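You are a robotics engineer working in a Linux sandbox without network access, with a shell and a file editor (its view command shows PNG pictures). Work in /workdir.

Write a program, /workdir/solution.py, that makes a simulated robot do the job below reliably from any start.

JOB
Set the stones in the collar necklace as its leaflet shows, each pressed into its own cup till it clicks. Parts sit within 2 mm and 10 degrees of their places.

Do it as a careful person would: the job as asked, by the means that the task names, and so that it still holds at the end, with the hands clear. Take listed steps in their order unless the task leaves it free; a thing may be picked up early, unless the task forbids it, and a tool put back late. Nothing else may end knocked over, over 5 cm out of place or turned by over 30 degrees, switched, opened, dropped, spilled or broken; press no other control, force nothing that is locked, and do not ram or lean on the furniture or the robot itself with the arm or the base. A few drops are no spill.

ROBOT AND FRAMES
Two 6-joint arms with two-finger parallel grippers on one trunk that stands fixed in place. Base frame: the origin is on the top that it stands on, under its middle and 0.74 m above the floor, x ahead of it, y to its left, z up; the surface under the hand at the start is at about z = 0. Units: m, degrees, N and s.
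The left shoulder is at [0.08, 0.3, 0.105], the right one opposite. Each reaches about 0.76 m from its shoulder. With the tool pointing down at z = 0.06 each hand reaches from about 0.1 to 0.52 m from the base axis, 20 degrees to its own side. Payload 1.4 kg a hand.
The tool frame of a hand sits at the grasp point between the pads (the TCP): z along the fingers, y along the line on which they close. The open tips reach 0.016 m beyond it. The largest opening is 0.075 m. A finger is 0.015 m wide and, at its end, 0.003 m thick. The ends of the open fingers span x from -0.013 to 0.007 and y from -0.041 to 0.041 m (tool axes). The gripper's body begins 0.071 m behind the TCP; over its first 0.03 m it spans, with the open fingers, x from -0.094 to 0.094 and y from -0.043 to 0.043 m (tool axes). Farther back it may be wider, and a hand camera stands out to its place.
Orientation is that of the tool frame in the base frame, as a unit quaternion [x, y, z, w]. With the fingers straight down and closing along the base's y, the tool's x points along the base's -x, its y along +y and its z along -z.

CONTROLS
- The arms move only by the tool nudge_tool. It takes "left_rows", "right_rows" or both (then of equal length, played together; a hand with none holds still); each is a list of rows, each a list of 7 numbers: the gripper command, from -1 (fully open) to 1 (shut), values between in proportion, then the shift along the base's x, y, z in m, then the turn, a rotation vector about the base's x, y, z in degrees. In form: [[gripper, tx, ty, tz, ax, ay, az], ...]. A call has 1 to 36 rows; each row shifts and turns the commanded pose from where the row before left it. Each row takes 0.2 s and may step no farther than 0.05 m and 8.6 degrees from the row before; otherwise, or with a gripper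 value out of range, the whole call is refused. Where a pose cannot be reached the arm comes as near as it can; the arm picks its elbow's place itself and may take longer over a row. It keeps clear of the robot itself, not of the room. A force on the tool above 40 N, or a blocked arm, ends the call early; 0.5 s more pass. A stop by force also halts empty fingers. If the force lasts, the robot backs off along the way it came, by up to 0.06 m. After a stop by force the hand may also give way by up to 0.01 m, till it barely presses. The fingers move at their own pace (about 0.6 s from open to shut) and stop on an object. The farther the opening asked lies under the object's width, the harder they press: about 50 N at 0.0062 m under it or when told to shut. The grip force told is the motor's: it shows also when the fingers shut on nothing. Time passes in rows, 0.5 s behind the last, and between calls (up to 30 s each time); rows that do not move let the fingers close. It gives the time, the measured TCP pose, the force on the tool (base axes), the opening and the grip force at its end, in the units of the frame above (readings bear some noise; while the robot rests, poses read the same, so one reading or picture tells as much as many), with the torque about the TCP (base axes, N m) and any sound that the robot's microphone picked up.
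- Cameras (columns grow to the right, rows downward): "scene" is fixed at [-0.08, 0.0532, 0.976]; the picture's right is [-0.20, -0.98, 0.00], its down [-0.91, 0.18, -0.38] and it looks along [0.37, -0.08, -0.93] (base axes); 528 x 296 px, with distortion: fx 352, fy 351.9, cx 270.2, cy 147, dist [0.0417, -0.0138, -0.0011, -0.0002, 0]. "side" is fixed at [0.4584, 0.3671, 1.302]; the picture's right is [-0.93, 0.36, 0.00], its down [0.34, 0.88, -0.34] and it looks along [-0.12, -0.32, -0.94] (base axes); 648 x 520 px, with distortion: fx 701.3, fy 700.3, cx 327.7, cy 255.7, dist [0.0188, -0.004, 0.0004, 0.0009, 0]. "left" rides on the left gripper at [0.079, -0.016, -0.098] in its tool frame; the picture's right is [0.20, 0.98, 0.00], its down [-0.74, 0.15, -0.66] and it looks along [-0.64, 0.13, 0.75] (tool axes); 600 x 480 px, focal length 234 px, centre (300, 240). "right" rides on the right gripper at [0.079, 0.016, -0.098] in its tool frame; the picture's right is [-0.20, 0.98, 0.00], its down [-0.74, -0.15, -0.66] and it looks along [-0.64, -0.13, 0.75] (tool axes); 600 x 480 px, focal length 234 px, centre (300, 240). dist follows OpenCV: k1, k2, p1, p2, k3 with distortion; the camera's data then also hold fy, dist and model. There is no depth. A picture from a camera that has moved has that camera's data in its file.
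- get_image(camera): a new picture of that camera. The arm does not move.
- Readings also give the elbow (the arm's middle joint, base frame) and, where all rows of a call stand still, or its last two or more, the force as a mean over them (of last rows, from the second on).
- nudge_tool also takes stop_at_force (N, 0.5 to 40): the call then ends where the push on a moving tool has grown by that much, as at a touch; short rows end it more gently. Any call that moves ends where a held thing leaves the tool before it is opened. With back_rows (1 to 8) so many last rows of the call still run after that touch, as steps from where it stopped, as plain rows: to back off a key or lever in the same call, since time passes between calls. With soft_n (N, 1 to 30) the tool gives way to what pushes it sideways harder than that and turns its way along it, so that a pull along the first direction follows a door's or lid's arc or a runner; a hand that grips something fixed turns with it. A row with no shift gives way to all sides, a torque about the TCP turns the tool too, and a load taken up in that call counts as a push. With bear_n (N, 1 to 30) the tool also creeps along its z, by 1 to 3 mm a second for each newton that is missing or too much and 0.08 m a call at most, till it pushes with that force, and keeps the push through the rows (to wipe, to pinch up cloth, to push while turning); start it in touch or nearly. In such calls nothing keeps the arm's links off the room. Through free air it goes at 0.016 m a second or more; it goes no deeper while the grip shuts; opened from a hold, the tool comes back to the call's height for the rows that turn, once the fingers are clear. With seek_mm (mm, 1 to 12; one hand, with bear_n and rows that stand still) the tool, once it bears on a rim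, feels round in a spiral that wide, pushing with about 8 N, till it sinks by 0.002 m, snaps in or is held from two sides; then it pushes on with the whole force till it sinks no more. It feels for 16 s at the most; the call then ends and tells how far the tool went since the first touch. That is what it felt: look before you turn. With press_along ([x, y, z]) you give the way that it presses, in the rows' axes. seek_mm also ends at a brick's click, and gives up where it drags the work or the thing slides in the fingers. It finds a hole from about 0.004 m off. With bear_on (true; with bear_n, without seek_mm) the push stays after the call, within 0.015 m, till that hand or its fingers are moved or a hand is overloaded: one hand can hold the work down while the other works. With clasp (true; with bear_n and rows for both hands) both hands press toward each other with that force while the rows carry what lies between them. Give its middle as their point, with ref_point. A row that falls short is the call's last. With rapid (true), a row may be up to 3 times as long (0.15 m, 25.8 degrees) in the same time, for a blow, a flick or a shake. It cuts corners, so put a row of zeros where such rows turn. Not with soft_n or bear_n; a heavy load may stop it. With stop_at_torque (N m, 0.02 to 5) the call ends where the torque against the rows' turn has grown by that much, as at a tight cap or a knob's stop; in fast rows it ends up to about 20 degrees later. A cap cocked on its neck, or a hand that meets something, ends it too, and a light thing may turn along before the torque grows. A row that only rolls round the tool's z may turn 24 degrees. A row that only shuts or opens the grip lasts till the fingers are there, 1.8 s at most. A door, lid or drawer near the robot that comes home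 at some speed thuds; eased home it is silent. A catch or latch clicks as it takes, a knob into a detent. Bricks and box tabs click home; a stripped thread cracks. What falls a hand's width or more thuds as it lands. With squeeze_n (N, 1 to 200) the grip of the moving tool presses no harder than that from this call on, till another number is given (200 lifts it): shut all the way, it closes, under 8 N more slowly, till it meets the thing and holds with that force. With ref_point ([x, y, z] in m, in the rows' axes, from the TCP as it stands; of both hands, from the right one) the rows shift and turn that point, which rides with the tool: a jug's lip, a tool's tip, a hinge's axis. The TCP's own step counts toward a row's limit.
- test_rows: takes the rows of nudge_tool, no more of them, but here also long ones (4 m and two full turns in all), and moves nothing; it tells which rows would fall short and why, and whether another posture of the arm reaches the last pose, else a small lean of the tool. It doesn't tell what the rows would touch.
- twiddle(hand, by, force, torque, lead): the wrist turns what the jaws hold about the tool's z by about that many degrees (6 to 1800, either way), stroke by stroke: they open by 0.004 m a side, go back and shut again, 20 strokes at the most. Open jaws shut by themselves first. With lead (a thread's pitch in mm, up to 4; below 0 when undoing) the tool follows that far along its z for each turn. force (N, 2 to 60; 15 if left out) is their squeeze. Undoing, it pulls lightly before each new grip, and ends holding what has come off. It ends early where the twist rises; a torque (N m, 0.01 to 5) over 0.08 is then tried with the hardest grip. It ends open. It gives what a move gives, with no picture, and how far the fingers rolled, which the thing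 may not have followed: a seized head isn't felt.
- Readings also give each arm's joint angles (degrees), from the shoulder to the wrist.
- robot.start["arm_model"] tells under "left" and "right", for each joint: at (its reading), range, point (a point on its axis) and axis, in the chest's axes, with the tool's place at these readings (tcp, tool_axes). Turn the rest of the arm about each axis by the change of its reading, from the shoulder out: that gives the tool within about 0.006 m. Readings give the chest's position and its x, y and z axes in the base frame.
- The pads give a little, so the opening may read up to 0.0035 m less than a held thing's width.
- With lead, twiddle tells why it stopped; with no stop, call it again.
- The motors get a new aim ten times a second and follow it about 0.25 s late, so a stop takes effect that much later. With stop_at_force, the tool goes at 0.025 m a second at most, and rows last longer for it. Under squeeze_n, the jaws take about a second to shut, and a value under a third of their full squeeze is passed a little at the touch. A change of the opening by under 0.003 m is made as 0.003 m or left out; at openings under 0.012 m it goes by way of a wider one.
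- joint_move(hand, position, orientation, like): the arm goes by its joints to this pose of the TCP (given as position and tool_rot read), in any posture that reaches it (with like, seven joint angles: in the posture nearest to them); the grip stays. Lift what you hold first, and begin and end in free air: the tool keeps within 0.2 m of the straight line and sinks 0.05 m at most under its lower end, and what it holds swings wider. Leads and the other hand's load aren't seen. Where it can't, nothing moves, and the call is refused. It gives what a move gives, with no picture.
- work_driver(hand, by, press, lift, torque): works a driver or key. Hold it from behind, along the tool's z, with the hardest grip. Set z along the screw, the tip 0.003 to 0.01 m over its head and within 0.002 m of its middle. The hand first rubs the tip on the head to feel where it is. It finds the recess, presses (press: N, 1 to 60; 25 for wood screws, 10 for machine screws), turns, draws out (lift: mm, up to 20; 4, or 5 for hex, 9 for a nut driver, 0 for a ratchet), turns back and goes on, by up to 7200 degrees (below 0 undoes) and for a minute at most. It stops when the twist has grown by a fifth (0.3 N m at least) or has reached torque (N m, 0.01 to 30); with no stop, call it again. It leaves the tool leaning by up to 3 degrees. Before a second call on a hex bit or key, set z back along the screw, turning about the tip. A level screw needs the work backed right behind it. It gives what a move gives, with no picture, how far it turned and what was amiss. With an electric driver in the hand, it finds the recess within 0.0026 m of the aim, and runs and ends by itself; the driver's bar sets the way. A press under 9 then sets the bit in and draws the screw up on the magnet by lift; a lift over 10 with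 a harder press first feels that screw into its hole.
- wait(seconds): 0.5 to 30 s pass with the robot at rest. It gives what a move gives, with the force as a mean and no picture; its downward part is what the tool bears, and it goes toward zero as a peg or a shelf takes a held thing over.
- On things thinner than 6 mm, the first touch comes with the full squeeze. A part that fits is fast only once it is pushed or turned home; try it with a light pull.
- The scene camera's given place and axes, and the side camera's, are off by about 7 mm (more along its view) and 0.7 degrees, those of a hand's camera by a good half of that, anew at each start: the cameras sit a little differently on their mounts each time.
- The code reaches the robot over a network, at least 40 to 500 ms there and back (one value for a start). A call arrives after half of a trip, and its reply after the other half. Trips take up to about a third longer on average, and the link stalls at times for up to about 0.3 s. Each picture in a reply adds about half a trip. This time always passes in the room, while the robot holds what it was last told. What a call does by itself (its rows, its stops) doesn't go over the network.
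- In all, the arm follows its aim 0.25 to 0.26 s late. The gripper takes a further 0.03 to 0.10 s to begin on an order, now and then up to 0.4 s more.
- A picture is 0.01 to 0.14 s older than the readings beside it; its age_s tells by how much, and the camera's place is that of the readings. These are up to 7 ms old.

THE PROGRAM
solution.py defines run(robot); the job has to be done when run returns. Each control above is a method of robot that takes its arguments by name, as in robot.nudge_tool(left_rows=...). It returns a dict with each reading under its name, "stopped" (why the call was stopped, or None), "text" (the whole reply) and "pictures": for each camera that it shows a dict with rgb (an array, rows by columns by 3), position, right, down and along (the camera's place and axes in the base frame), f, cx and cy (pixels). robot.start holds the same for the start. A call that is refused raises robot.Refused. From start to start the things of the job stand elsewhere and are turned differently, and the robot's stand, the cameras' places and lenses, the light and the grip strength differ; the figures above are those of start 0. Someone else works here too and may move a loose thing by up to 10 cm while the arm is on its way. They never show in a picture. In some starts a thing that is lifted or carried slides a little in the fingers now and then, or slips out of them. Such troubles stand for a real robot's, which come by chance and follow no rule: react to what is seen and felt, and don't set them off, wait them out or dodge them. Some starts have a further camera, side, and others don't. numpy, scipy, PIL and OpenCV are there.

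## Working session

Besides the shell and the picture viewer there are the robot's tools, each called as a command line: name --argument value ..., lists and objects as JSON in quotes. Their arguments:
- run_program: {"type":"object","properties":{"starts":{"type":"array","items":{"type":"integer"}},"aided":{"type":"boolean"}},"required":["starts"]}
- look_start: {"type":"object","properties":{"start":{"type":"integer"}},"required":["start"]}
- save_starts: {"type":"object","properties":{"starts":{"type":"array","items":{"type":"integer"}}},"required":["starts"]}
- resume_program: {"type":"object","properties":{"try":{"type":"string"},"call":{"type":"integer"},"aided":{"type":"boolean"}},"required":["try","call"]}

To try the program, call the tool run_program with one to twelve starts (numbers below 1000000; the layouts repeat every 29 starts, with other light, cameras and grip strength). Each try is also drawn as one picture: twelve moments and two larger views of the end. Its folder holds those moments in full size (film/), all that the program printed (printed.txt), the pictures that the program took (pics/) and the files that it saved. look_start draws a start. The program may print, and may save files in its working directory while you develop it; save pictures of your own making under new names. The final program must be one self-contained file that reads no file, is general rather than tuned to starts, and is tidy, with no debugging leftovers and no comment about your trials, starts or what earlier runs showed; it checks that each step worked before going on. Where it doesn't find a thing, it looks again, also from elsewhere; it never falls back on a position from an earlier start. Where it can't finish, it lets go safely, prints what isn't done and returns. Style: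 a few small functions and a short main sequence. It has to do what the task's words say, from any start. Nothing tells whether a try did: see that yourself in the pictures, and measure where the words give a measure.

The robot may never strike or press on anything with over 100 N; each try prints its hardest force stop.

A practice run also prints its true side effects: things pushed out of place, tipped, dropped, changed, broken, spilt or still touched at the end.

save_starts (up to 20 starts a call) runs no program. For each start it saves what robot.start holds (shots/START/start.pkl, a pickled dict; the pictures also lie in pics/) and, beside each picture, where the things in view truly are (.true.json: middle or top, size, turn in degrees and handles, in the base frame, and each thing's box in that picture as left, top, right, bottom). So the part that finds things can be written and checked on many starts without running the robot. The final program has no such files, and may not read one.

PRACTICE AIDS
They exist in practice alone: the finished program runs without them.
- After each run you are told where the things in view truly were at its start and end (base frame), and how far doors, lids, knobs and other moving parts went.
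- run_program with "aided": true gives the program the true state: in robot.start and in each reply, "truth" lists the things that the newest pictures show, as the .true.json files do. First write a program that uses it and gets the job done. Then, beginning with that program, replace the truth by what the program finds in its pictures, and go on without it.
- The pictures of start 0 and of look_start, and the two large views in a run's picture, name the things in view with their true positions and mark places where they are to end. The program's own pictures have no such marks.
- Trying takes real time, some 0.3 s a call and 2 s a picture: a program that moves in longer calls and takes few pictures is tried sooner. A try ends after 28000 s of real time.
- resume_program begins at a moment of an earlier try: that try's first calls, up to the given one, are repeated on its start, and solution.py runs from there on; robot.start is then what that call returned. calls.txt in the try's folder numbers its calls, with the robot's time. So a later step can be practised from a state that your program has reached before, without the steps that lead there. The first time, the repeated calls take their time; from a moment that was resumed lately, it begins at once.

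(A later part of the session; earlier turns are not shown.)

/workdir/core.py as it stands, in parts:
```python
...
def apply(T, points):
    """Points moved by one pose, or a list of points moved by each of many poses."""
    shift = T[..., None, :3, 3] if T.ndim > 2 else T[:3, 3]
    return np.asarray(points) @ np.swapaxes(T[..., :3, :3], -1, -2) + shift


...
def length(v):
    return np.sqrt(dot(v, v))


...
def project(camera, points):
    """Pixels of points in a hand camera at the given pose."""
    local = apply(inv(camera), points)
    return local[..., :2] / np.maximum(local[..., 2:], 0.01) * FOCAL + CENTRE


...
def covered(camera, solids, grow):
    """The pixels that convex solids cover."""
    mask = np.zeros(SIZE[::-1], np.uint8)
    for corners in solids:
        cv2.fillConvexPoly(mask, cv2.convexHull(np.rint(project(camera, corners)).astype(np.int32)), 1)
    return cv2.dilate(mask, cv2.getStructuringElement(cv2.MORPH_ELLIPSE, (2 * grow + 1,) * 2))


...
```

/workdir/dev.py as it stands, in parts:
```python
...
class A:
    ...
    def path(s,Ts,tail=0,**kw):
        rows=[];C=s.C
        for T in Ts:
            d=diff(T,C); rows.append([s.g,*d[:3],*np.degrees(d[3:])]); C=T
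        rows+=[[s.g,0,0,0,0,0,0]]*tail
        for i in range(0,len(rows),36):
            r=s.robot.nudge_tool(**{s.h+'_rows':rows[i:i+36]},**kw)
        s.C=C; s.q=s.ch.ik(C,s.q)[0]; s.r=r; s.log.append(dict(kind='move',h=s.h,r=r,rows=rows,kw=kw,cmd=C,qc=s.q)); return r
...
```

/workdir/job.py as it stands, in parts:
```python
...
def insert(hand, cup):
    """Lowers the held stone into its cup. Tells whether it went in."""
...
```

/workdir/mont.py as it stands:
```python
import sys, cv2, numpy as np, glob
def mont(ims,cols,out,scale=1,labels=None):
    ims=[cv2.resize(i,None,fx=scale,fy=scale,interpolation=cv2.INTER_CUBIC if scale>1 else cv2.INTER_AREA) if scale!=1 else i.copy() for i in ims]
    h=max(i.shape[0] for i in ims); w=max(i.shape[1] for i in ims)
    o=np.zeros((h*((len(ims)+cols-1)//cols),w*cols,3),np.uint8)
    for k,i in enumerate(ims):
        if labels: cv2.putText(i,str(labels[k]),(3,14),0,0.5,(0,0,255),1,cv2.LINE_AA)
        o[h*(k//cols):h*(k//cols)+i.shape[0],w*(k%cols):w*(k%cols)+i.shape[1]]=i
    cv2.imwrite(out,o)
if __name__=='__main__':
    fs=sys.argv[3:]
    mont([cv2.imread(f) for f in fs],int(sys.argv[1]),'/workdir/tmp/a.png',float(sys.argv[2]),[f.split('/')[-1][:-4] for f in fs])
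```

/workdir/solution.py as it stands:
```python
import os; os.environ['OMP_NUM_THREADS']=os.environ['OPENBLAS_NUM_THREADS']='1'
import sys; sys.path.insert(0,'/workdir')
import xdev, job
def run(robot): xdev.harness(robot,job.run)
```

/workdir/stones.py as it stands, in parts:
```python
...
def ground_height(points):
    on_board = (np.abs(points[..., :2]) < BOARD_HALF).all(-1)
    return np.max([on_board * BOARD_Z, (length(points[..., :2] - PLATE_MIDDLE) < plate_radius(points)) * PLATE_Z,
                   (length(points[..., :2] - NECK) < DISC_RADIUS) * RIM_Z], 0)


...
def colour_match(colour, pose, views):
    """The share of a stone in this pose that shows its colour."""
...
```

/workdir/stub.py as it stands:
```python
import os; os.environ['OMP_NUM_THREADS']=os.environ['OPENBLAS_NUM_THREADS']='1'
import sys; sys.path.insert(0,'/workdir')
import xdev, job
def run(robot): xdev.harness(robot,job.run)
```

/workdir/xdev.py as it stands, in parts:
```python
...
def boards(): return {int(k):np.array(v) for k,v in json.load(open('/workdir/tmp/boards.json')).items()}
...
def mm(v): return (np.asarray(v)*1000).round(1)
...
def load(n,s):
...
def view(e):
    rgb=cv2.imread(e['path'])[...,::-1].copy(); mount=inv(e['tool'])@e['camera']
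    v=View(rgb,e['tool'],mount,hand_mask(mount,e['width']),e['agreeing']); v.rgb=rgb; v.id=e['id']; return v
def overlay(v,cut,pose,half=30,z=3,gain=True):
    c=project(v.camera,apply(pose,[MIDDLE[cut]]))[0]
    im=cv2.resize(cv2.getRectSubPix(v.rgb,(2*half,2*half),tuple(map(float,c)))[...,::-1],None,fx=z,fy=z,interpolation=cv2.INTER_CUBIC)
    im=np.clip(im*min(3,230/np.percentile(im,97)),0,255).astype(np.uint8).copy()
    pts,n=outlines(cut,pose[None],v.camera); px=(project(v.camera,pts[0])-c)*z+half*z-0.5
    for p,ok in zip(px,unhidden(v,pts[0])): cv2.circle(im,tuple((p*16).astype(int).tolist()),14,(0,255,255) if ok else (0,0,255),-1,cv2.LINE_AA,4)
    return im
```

```bash
cd /workdir && cp stub.py solution.py && cat > tmp/ho.py <<'EOF'
import sys,re; sys.path.insert(0,'/workdir')
from xdev import *
from mont import mont
ims=[];lab=[]
for s in (31,57,33):
    V,E=load(17,s); n=0
    for h in E:
        if h['kind']=='hold' and 'insert' in V[h['view']]['stack']:
            e=V[h['view']]; pre=e['tool']@e['held'][1]; d=(inv(e['tool'])@h['pose'])[:3,3]-e['held'][1][:3,3]
            if (abs(d[2])>1.8e-3 or h['colour']=='white') and n<6:
                v=view(e); n+=1
                ims+=[overlay(v,CUT[h['colour']],pre,35,3),overlay(v,CUT[h['colour']],h['pose'],35,3)]; lab+=[f'{s}/{h["view"]}',str(mm(d))]
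mont(ims,8,'tmp/a.png',1,lab)
EOF
python tmp/ho.py
```

```text
(no output)
```

View /workdir/tmp/a.png

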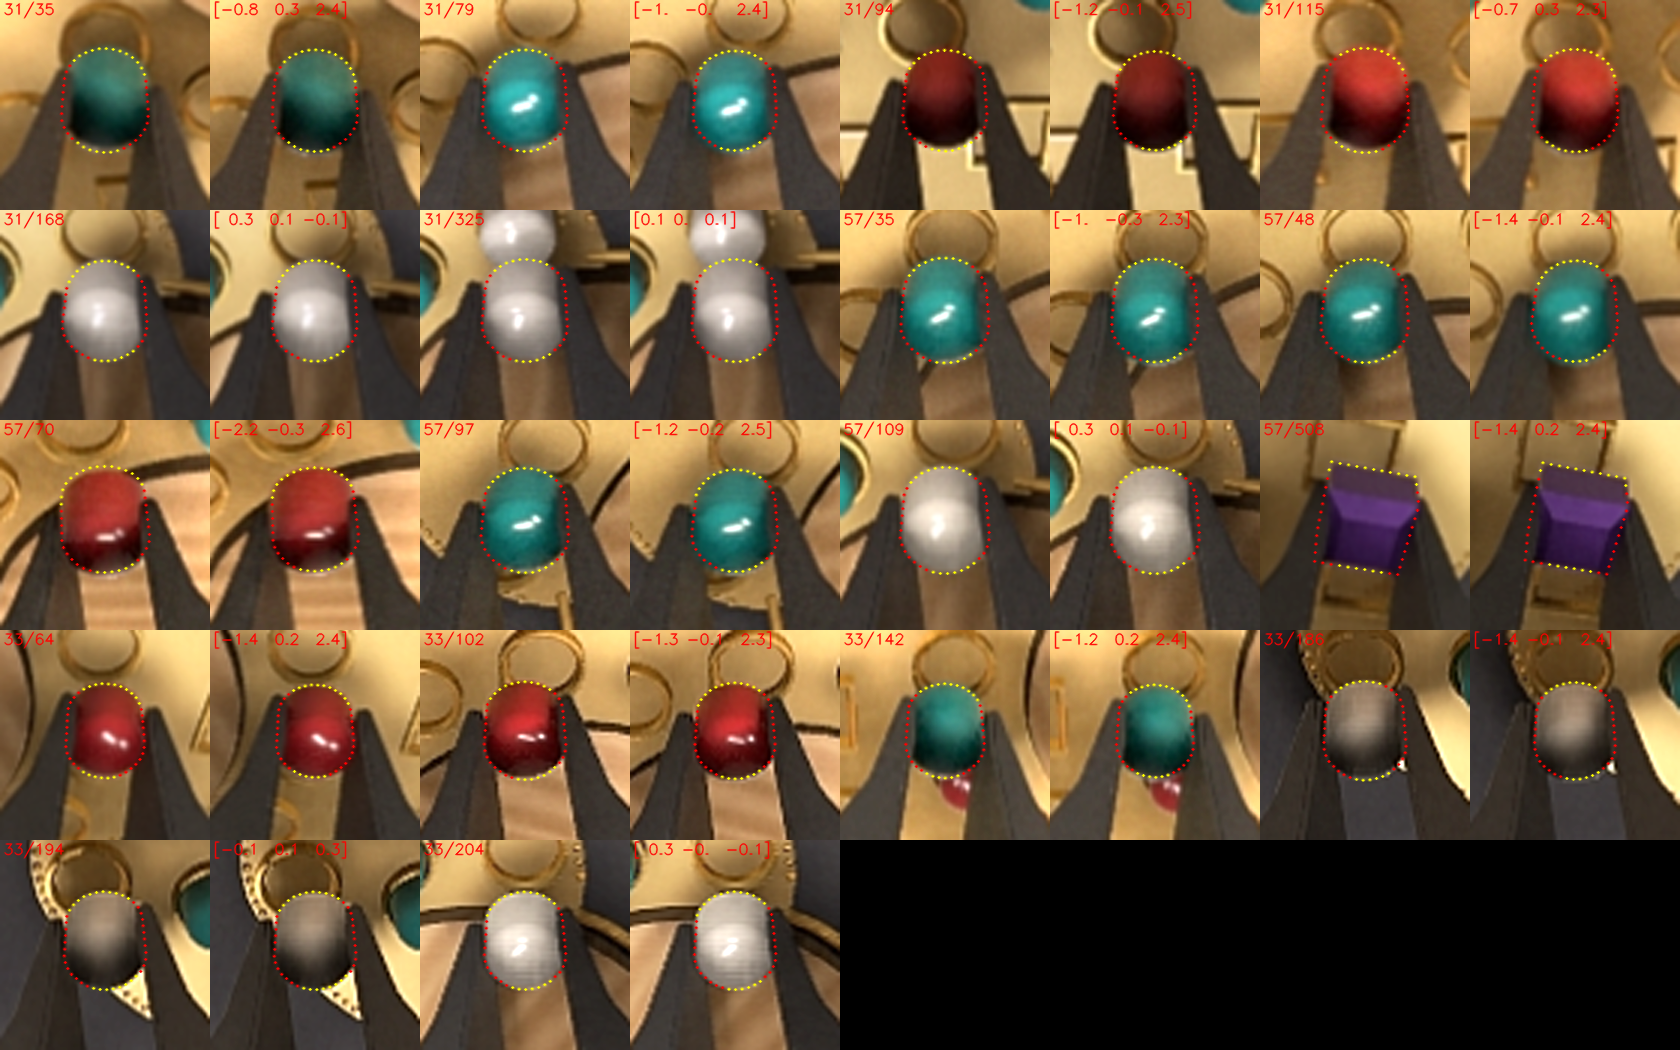

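```bash
cd /workdir && cat > tmp/wh.py <<'EOF'
import sys,re; sys.path.insert(0,'/workdir')
from xdev import *
from mont import mont
ims=[];lab=[]
for s in (31,32,33,36,41,45,51,57):
    V,E=load(17,s); b=boards()[s%29]; F=[]
    for f in E:
        if f['kind']=='fit' and f['colour']=='white':
            p=apply(f['pose'],MIDDLE['round']); T=[t for t in f['truth'] if t['name'].startswith('white round')]
            if T and min(length(np.array(t['centre'])-b-p) for t in T)<0.007 and ground_height(p)<0.012: F.append(f)
    seen=0
    for f in F[::max(1,len(F)//4)][:4]:
        for i in f['views'][:3:2]:
            v=view(V[i]); m=covered(v.camera,[apply(f['pose'],SHAPE['round'])],0)>v.hidden
            ring=(covered(v.camera,[apply(f['pose'],SHAPE['round'])],10)>covered(v.camera,[apply(f['pose'],SHAPE['round'])],3))&(v.hidden==0)
            print(s,i,'score %.2f'%f['score'],'light %.2f'%(np.median(v.light[m])/v.white),'tint',np.median(v.tint[m],0).round(2).tolist(),'| ring %.2f'%(np.median(v.light[ring])/v.white),np.median(v.tint[ring],0).round(2).tolist(),'match %.2f'%colour_match('white',f['pose'],[v]))
            c=project(v.camera,apply(f['pose'],[MIDDLE['round']]))[0]
            ims.append(cv2.resize(cv2.getRectSubPix(v.rgb,(70,70),tuple(map(float,c)))[...,::-1],None,fx=2.4,fy=2.4,interpolation=cv2.INTER_CUBIC)); lab.append(f'{s}/{i}')
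mont(ims,10,'tmp/a.png',1,lab)
EOF
python tmp/wh.py | sed 's/0000[0-9]*//g; s/9999[0-9]*//g' | python -c "
import sys,re
for l in sys.stdin: print(re.sub(r'(\.\d\d)\d+',r'\1',l),end='')"
```

```text
31 162 score 0.70 light 0.53 tint [0.03, 0.00] | ring 0.23 [-0.05, -0.01] match 0.55
31 164 score 0.70 light 0.41 tint [0.05, 0.01] | ring 0.24 [-0.05, -0.00] match 0.40
31 320 score 0.72 light 0.65 tint [0.01, 0.00] | ring 0.27 [-0.03, -0.01] match 0.74
31 322 score 0.72 light 0.61 tint [0.03, 0.01] | ring 0.22 [-0.05, -0.00] match 0.70
31 458 score 0.66 light 0.66 tint [0.01, 0.00] | ring 0.18 [-0.05, -0.01] match 0.63
31 460 score 0.66 light 0.95 tint [0.00, 0.00] | ring 0.33 [-0.02, -0.01] match 0.88
31 578 score 0.70 light 0.57 tint [0.01, 0.00] | ring 0.18 [-0.05, -0.01] match 0.61
31 580 score 0.70 light 0.92 tint [0.00, 0.00] | ring 0.33 [-0.02, -0.01] match 0.80
32 204 score 0.69 light 0.66 tint [0.01, 0.00] | ring 0.23 [-0.05, -0.01] match 0.72
32 206 score 0.69 light 0.43 tint [0.05, 0.01] | ring 0.26 [-0.05, -0.00] match 0.44
32 229 score 0.73 light 0.50 tint [0.05, 0.01] | ring 0.19 [-0.03, -0.00] match 0.53
32 231 score 0.73 light 0.66 tint [0.00, 0.00] | ring 0.31 [-0.05, -0.01] match 0.81
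32 245 score 0.74 light 0.60 tint [0.02, 0.01] | ring 0.22 [-0.05, -0.00] match 0.62
32 247 score 0.74 light 1.04 tint [0.0, 0.00] | ring 0.37 [-0.05, -0.01] match 0.85
32 284 score 0.68 light 0.50 tint [0.03, 0.00] | ring 0.21 [-0.03, -0.01] match 0.53
32 286 score 0.68 light 0.55 tint [0.01, 0.00] | ring 0.21 [-0.05, -0.01] match 0.59
33 181 score 0.78 light 0.54 tint [0.03, 0.00] | ring 0.21 [-0.05, -0.01] match 0.59
33 183 score 0.78 light 0.56 tint [0.03, 0.00] | ring 0.23 [-0.05, -0.01] match 0.58
33 216 score 0.42 light 0.83 tint [0.00, 0.00] | ring 0.82 [-0.0, 0.0] match 0.89
33 218 score 0.42 light 0.70 tint [0.02, 0.00] | ring 0.65 [0.00, 0.0] match 0.86
33 234 score 0.79 light 0.74 tint [0.00, 0.00] | ring 0.28 [-0.05, -0.01] match 0.84
33 236 score 0.79 light 0.36 tint [0.05, 0.01] | ring 0.17 [-0.02, -0.01] match 0.20
33 286 score 0.77 light 0.51 tint [0.01, 0.00] | ring 0.24 [-0.05, -0.01] match 0.59
33 288 score 0.77 light 0.49 tint [0.02, 0.00] | ring 0.21 [-0.03, -0.01] match 0.54
36 187 score 0.66 light 0.67 tint [0.00, 0.0] | ring 0.27 [-0.05, -0.02] match 0.69
36 189 score 0.66 light 1.03 tint [-0.00, 0.0] | ring 0.37 [-0.05, -0.02] match 0.89
36 213 score 0.69 light 0.71 tint [0.00, 0.00] | ring 0.20 [-0.05, -0.01] match 0.78
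36 215 score 0.69 light 0.66 tint [0.02, 0.00] | ring 0.24 [-0.05, -0.01] match 0.78
36 291 score 0.75 light 0.68 tint [0.00, 0.00] | ring 0.24 [-0.05, -0.01] match 0.73
36 293 score 0.75 light 0.69 tint [0.01, 0.00] | ring 0.25 [-0.05, -0.01] match 0.69
36 353 score 0.74 light 0.65 tint [0.00, 0.00] | ring 0.22 [-0.05, -0.01] match 0.68
36 355 score 0.74 light 0.70 tint [0.01, 0.00] | ring 0.24 [-0.05, -0.01] match 0.69
41 382 score 0.62 light 0.64 tint [0.02, 0.00] | ring 0.29 [-0.05, -0.01] match 0.80
41 384 score 0.62 light 0.95 tint [0.0, 0.0] | ring 0.37 [-0.05, -0.01] match 0.98
41 444 score 0.66 light 0.35 tint [0.05, 0.00] | ring 0.09 [-0.03, -0.01] match 0.09
41 446 score 0.66 light 0.56 tint [0.02, 0.00] | ring 0.14 [-0.03, -0.01] match 0.70
41 503 score 0.64 light 0.37 tint [0.05, 0.00] | ring 0.10 [-0.03, -0.01] match 0.21
41 505 score 0.64 light 1.14 tint [-0.01, 0.0] | ring 0.33 [-0.05, -0.01] match 0.92
41 580 score 0.64 light 0.68 tint [0.01, 0.00] | ring 0.20 [-0.05, -0.01] match 0.78
41 582 score 0.64 light 0.83 tint [0.01, 0.00] | ring 0.30 [-0.05, -0.01] match 0.69
45 97 score 0.78 light 0.67 tint [0.00, 0.0] | ring 0.23 [-0.07, -0.02] match 0.71
45 99 score 0.78 light 0.54 tint [0.03, 0.0] | ring 0.16 [-0.03, -0.02] match 0.70
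45 110 score 0.69 light 0.64 tint [0.03, 0.00] | ring 0.19 [-0.03, -0.01] match 0.77
45 112 score 0.69 light 1.03 tint [0.0, 0.0] | ring 0.36 [-0.05, -0.01] match 0.87
45 137 score 0.68 light 0.72 tint [0.01, 0.00] | ring 0.22 [-0.05, -0.01] match 0.79
45 139 score 0.68 light 0.56 tint [0.03, 0.00] | ring 0.15 [-0.03, -0.01] match 0.60
45 150 score 0.64 light 0.56 tint [0.05, 0.00] | ring 0.31 [0.36, 0.09] match 0.58
45 152 score 0.64 light 0.57 tint [0.1, 0.01] | ring 0.45 [0.37, 0.1] match 0.61
51 586 score 0.69 light 0.74 tint [0.00, 0.00] | ring 0.27 [-0.05, -0.01] match 0.86
51 588 score 0.69 light 0.37 tint [0.05, 0.01] | ring 0.15 [-0.02, -0.00] match 0.23
51 713 score 0.70 light 0.48 tint [0.03, 0.00] | ring 0.20 [-0.05, -0.01] match 0.51
51 715 score 0.70 light 0.93 tint [0.03, 0.01] | ring 0.32 [-0.01, -0.00] match 0.92
51 820 score 0.61 light 0.36 tint [0.03, 0.00] | ring 0.24 [-0.02, -0.00] match 0.34
51 822 score 0.61 light 0.31 tint [0.05, 0.00] | ring 0.20 [-0.00, -0.00] match 0.19
51 959 score 0.55 light 0.76 tint [0.01, 0.00] | ring 0.40 [0.37, 0.09] match 0.80
51 961 score 0.55 light 0.35 tint [0.07, 0.01] | ring 0.28 [0.47, 0.10] match 0.16
57 103 score 0.74 light 0.54 tint [0.03, 0.00] | ring 0.21 [-0.05, -0.01] match 0.58
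57 105 score 0.74 light 0.62 tint [0.00, 0.00] | ring 0.21 [-0.05, -0.01] match 0.73
57 115 score 0.46 light 0.85 tint [0.01, 0.00] | ring 0.76 [0.00, 0.00] match 0.99
57 117 score 0.46 light 0.86 tint [0.00, 0.0] | ring 0.75 [0.00, 0.0] match 1.00
57 142 score 0.44 light 0.74 tint [0.02, 0.00] | ring 0.66 [0.00, 0.00] match 0.94
57 144 score 0.44 light 0.86 tint [0.00, 0.0] | ring 0.77 [0.00, 0.0] match 1.00
57 197 score 0.45 light 0.86 tint [0.00, 0.0] | ring 0.76 [0.0, 0.0] match 1.00
57 199 score 0.45 light 0.81 tint [0.01, 0.0] | ring 0.73 [0.00, 0.0] match 1.00
```

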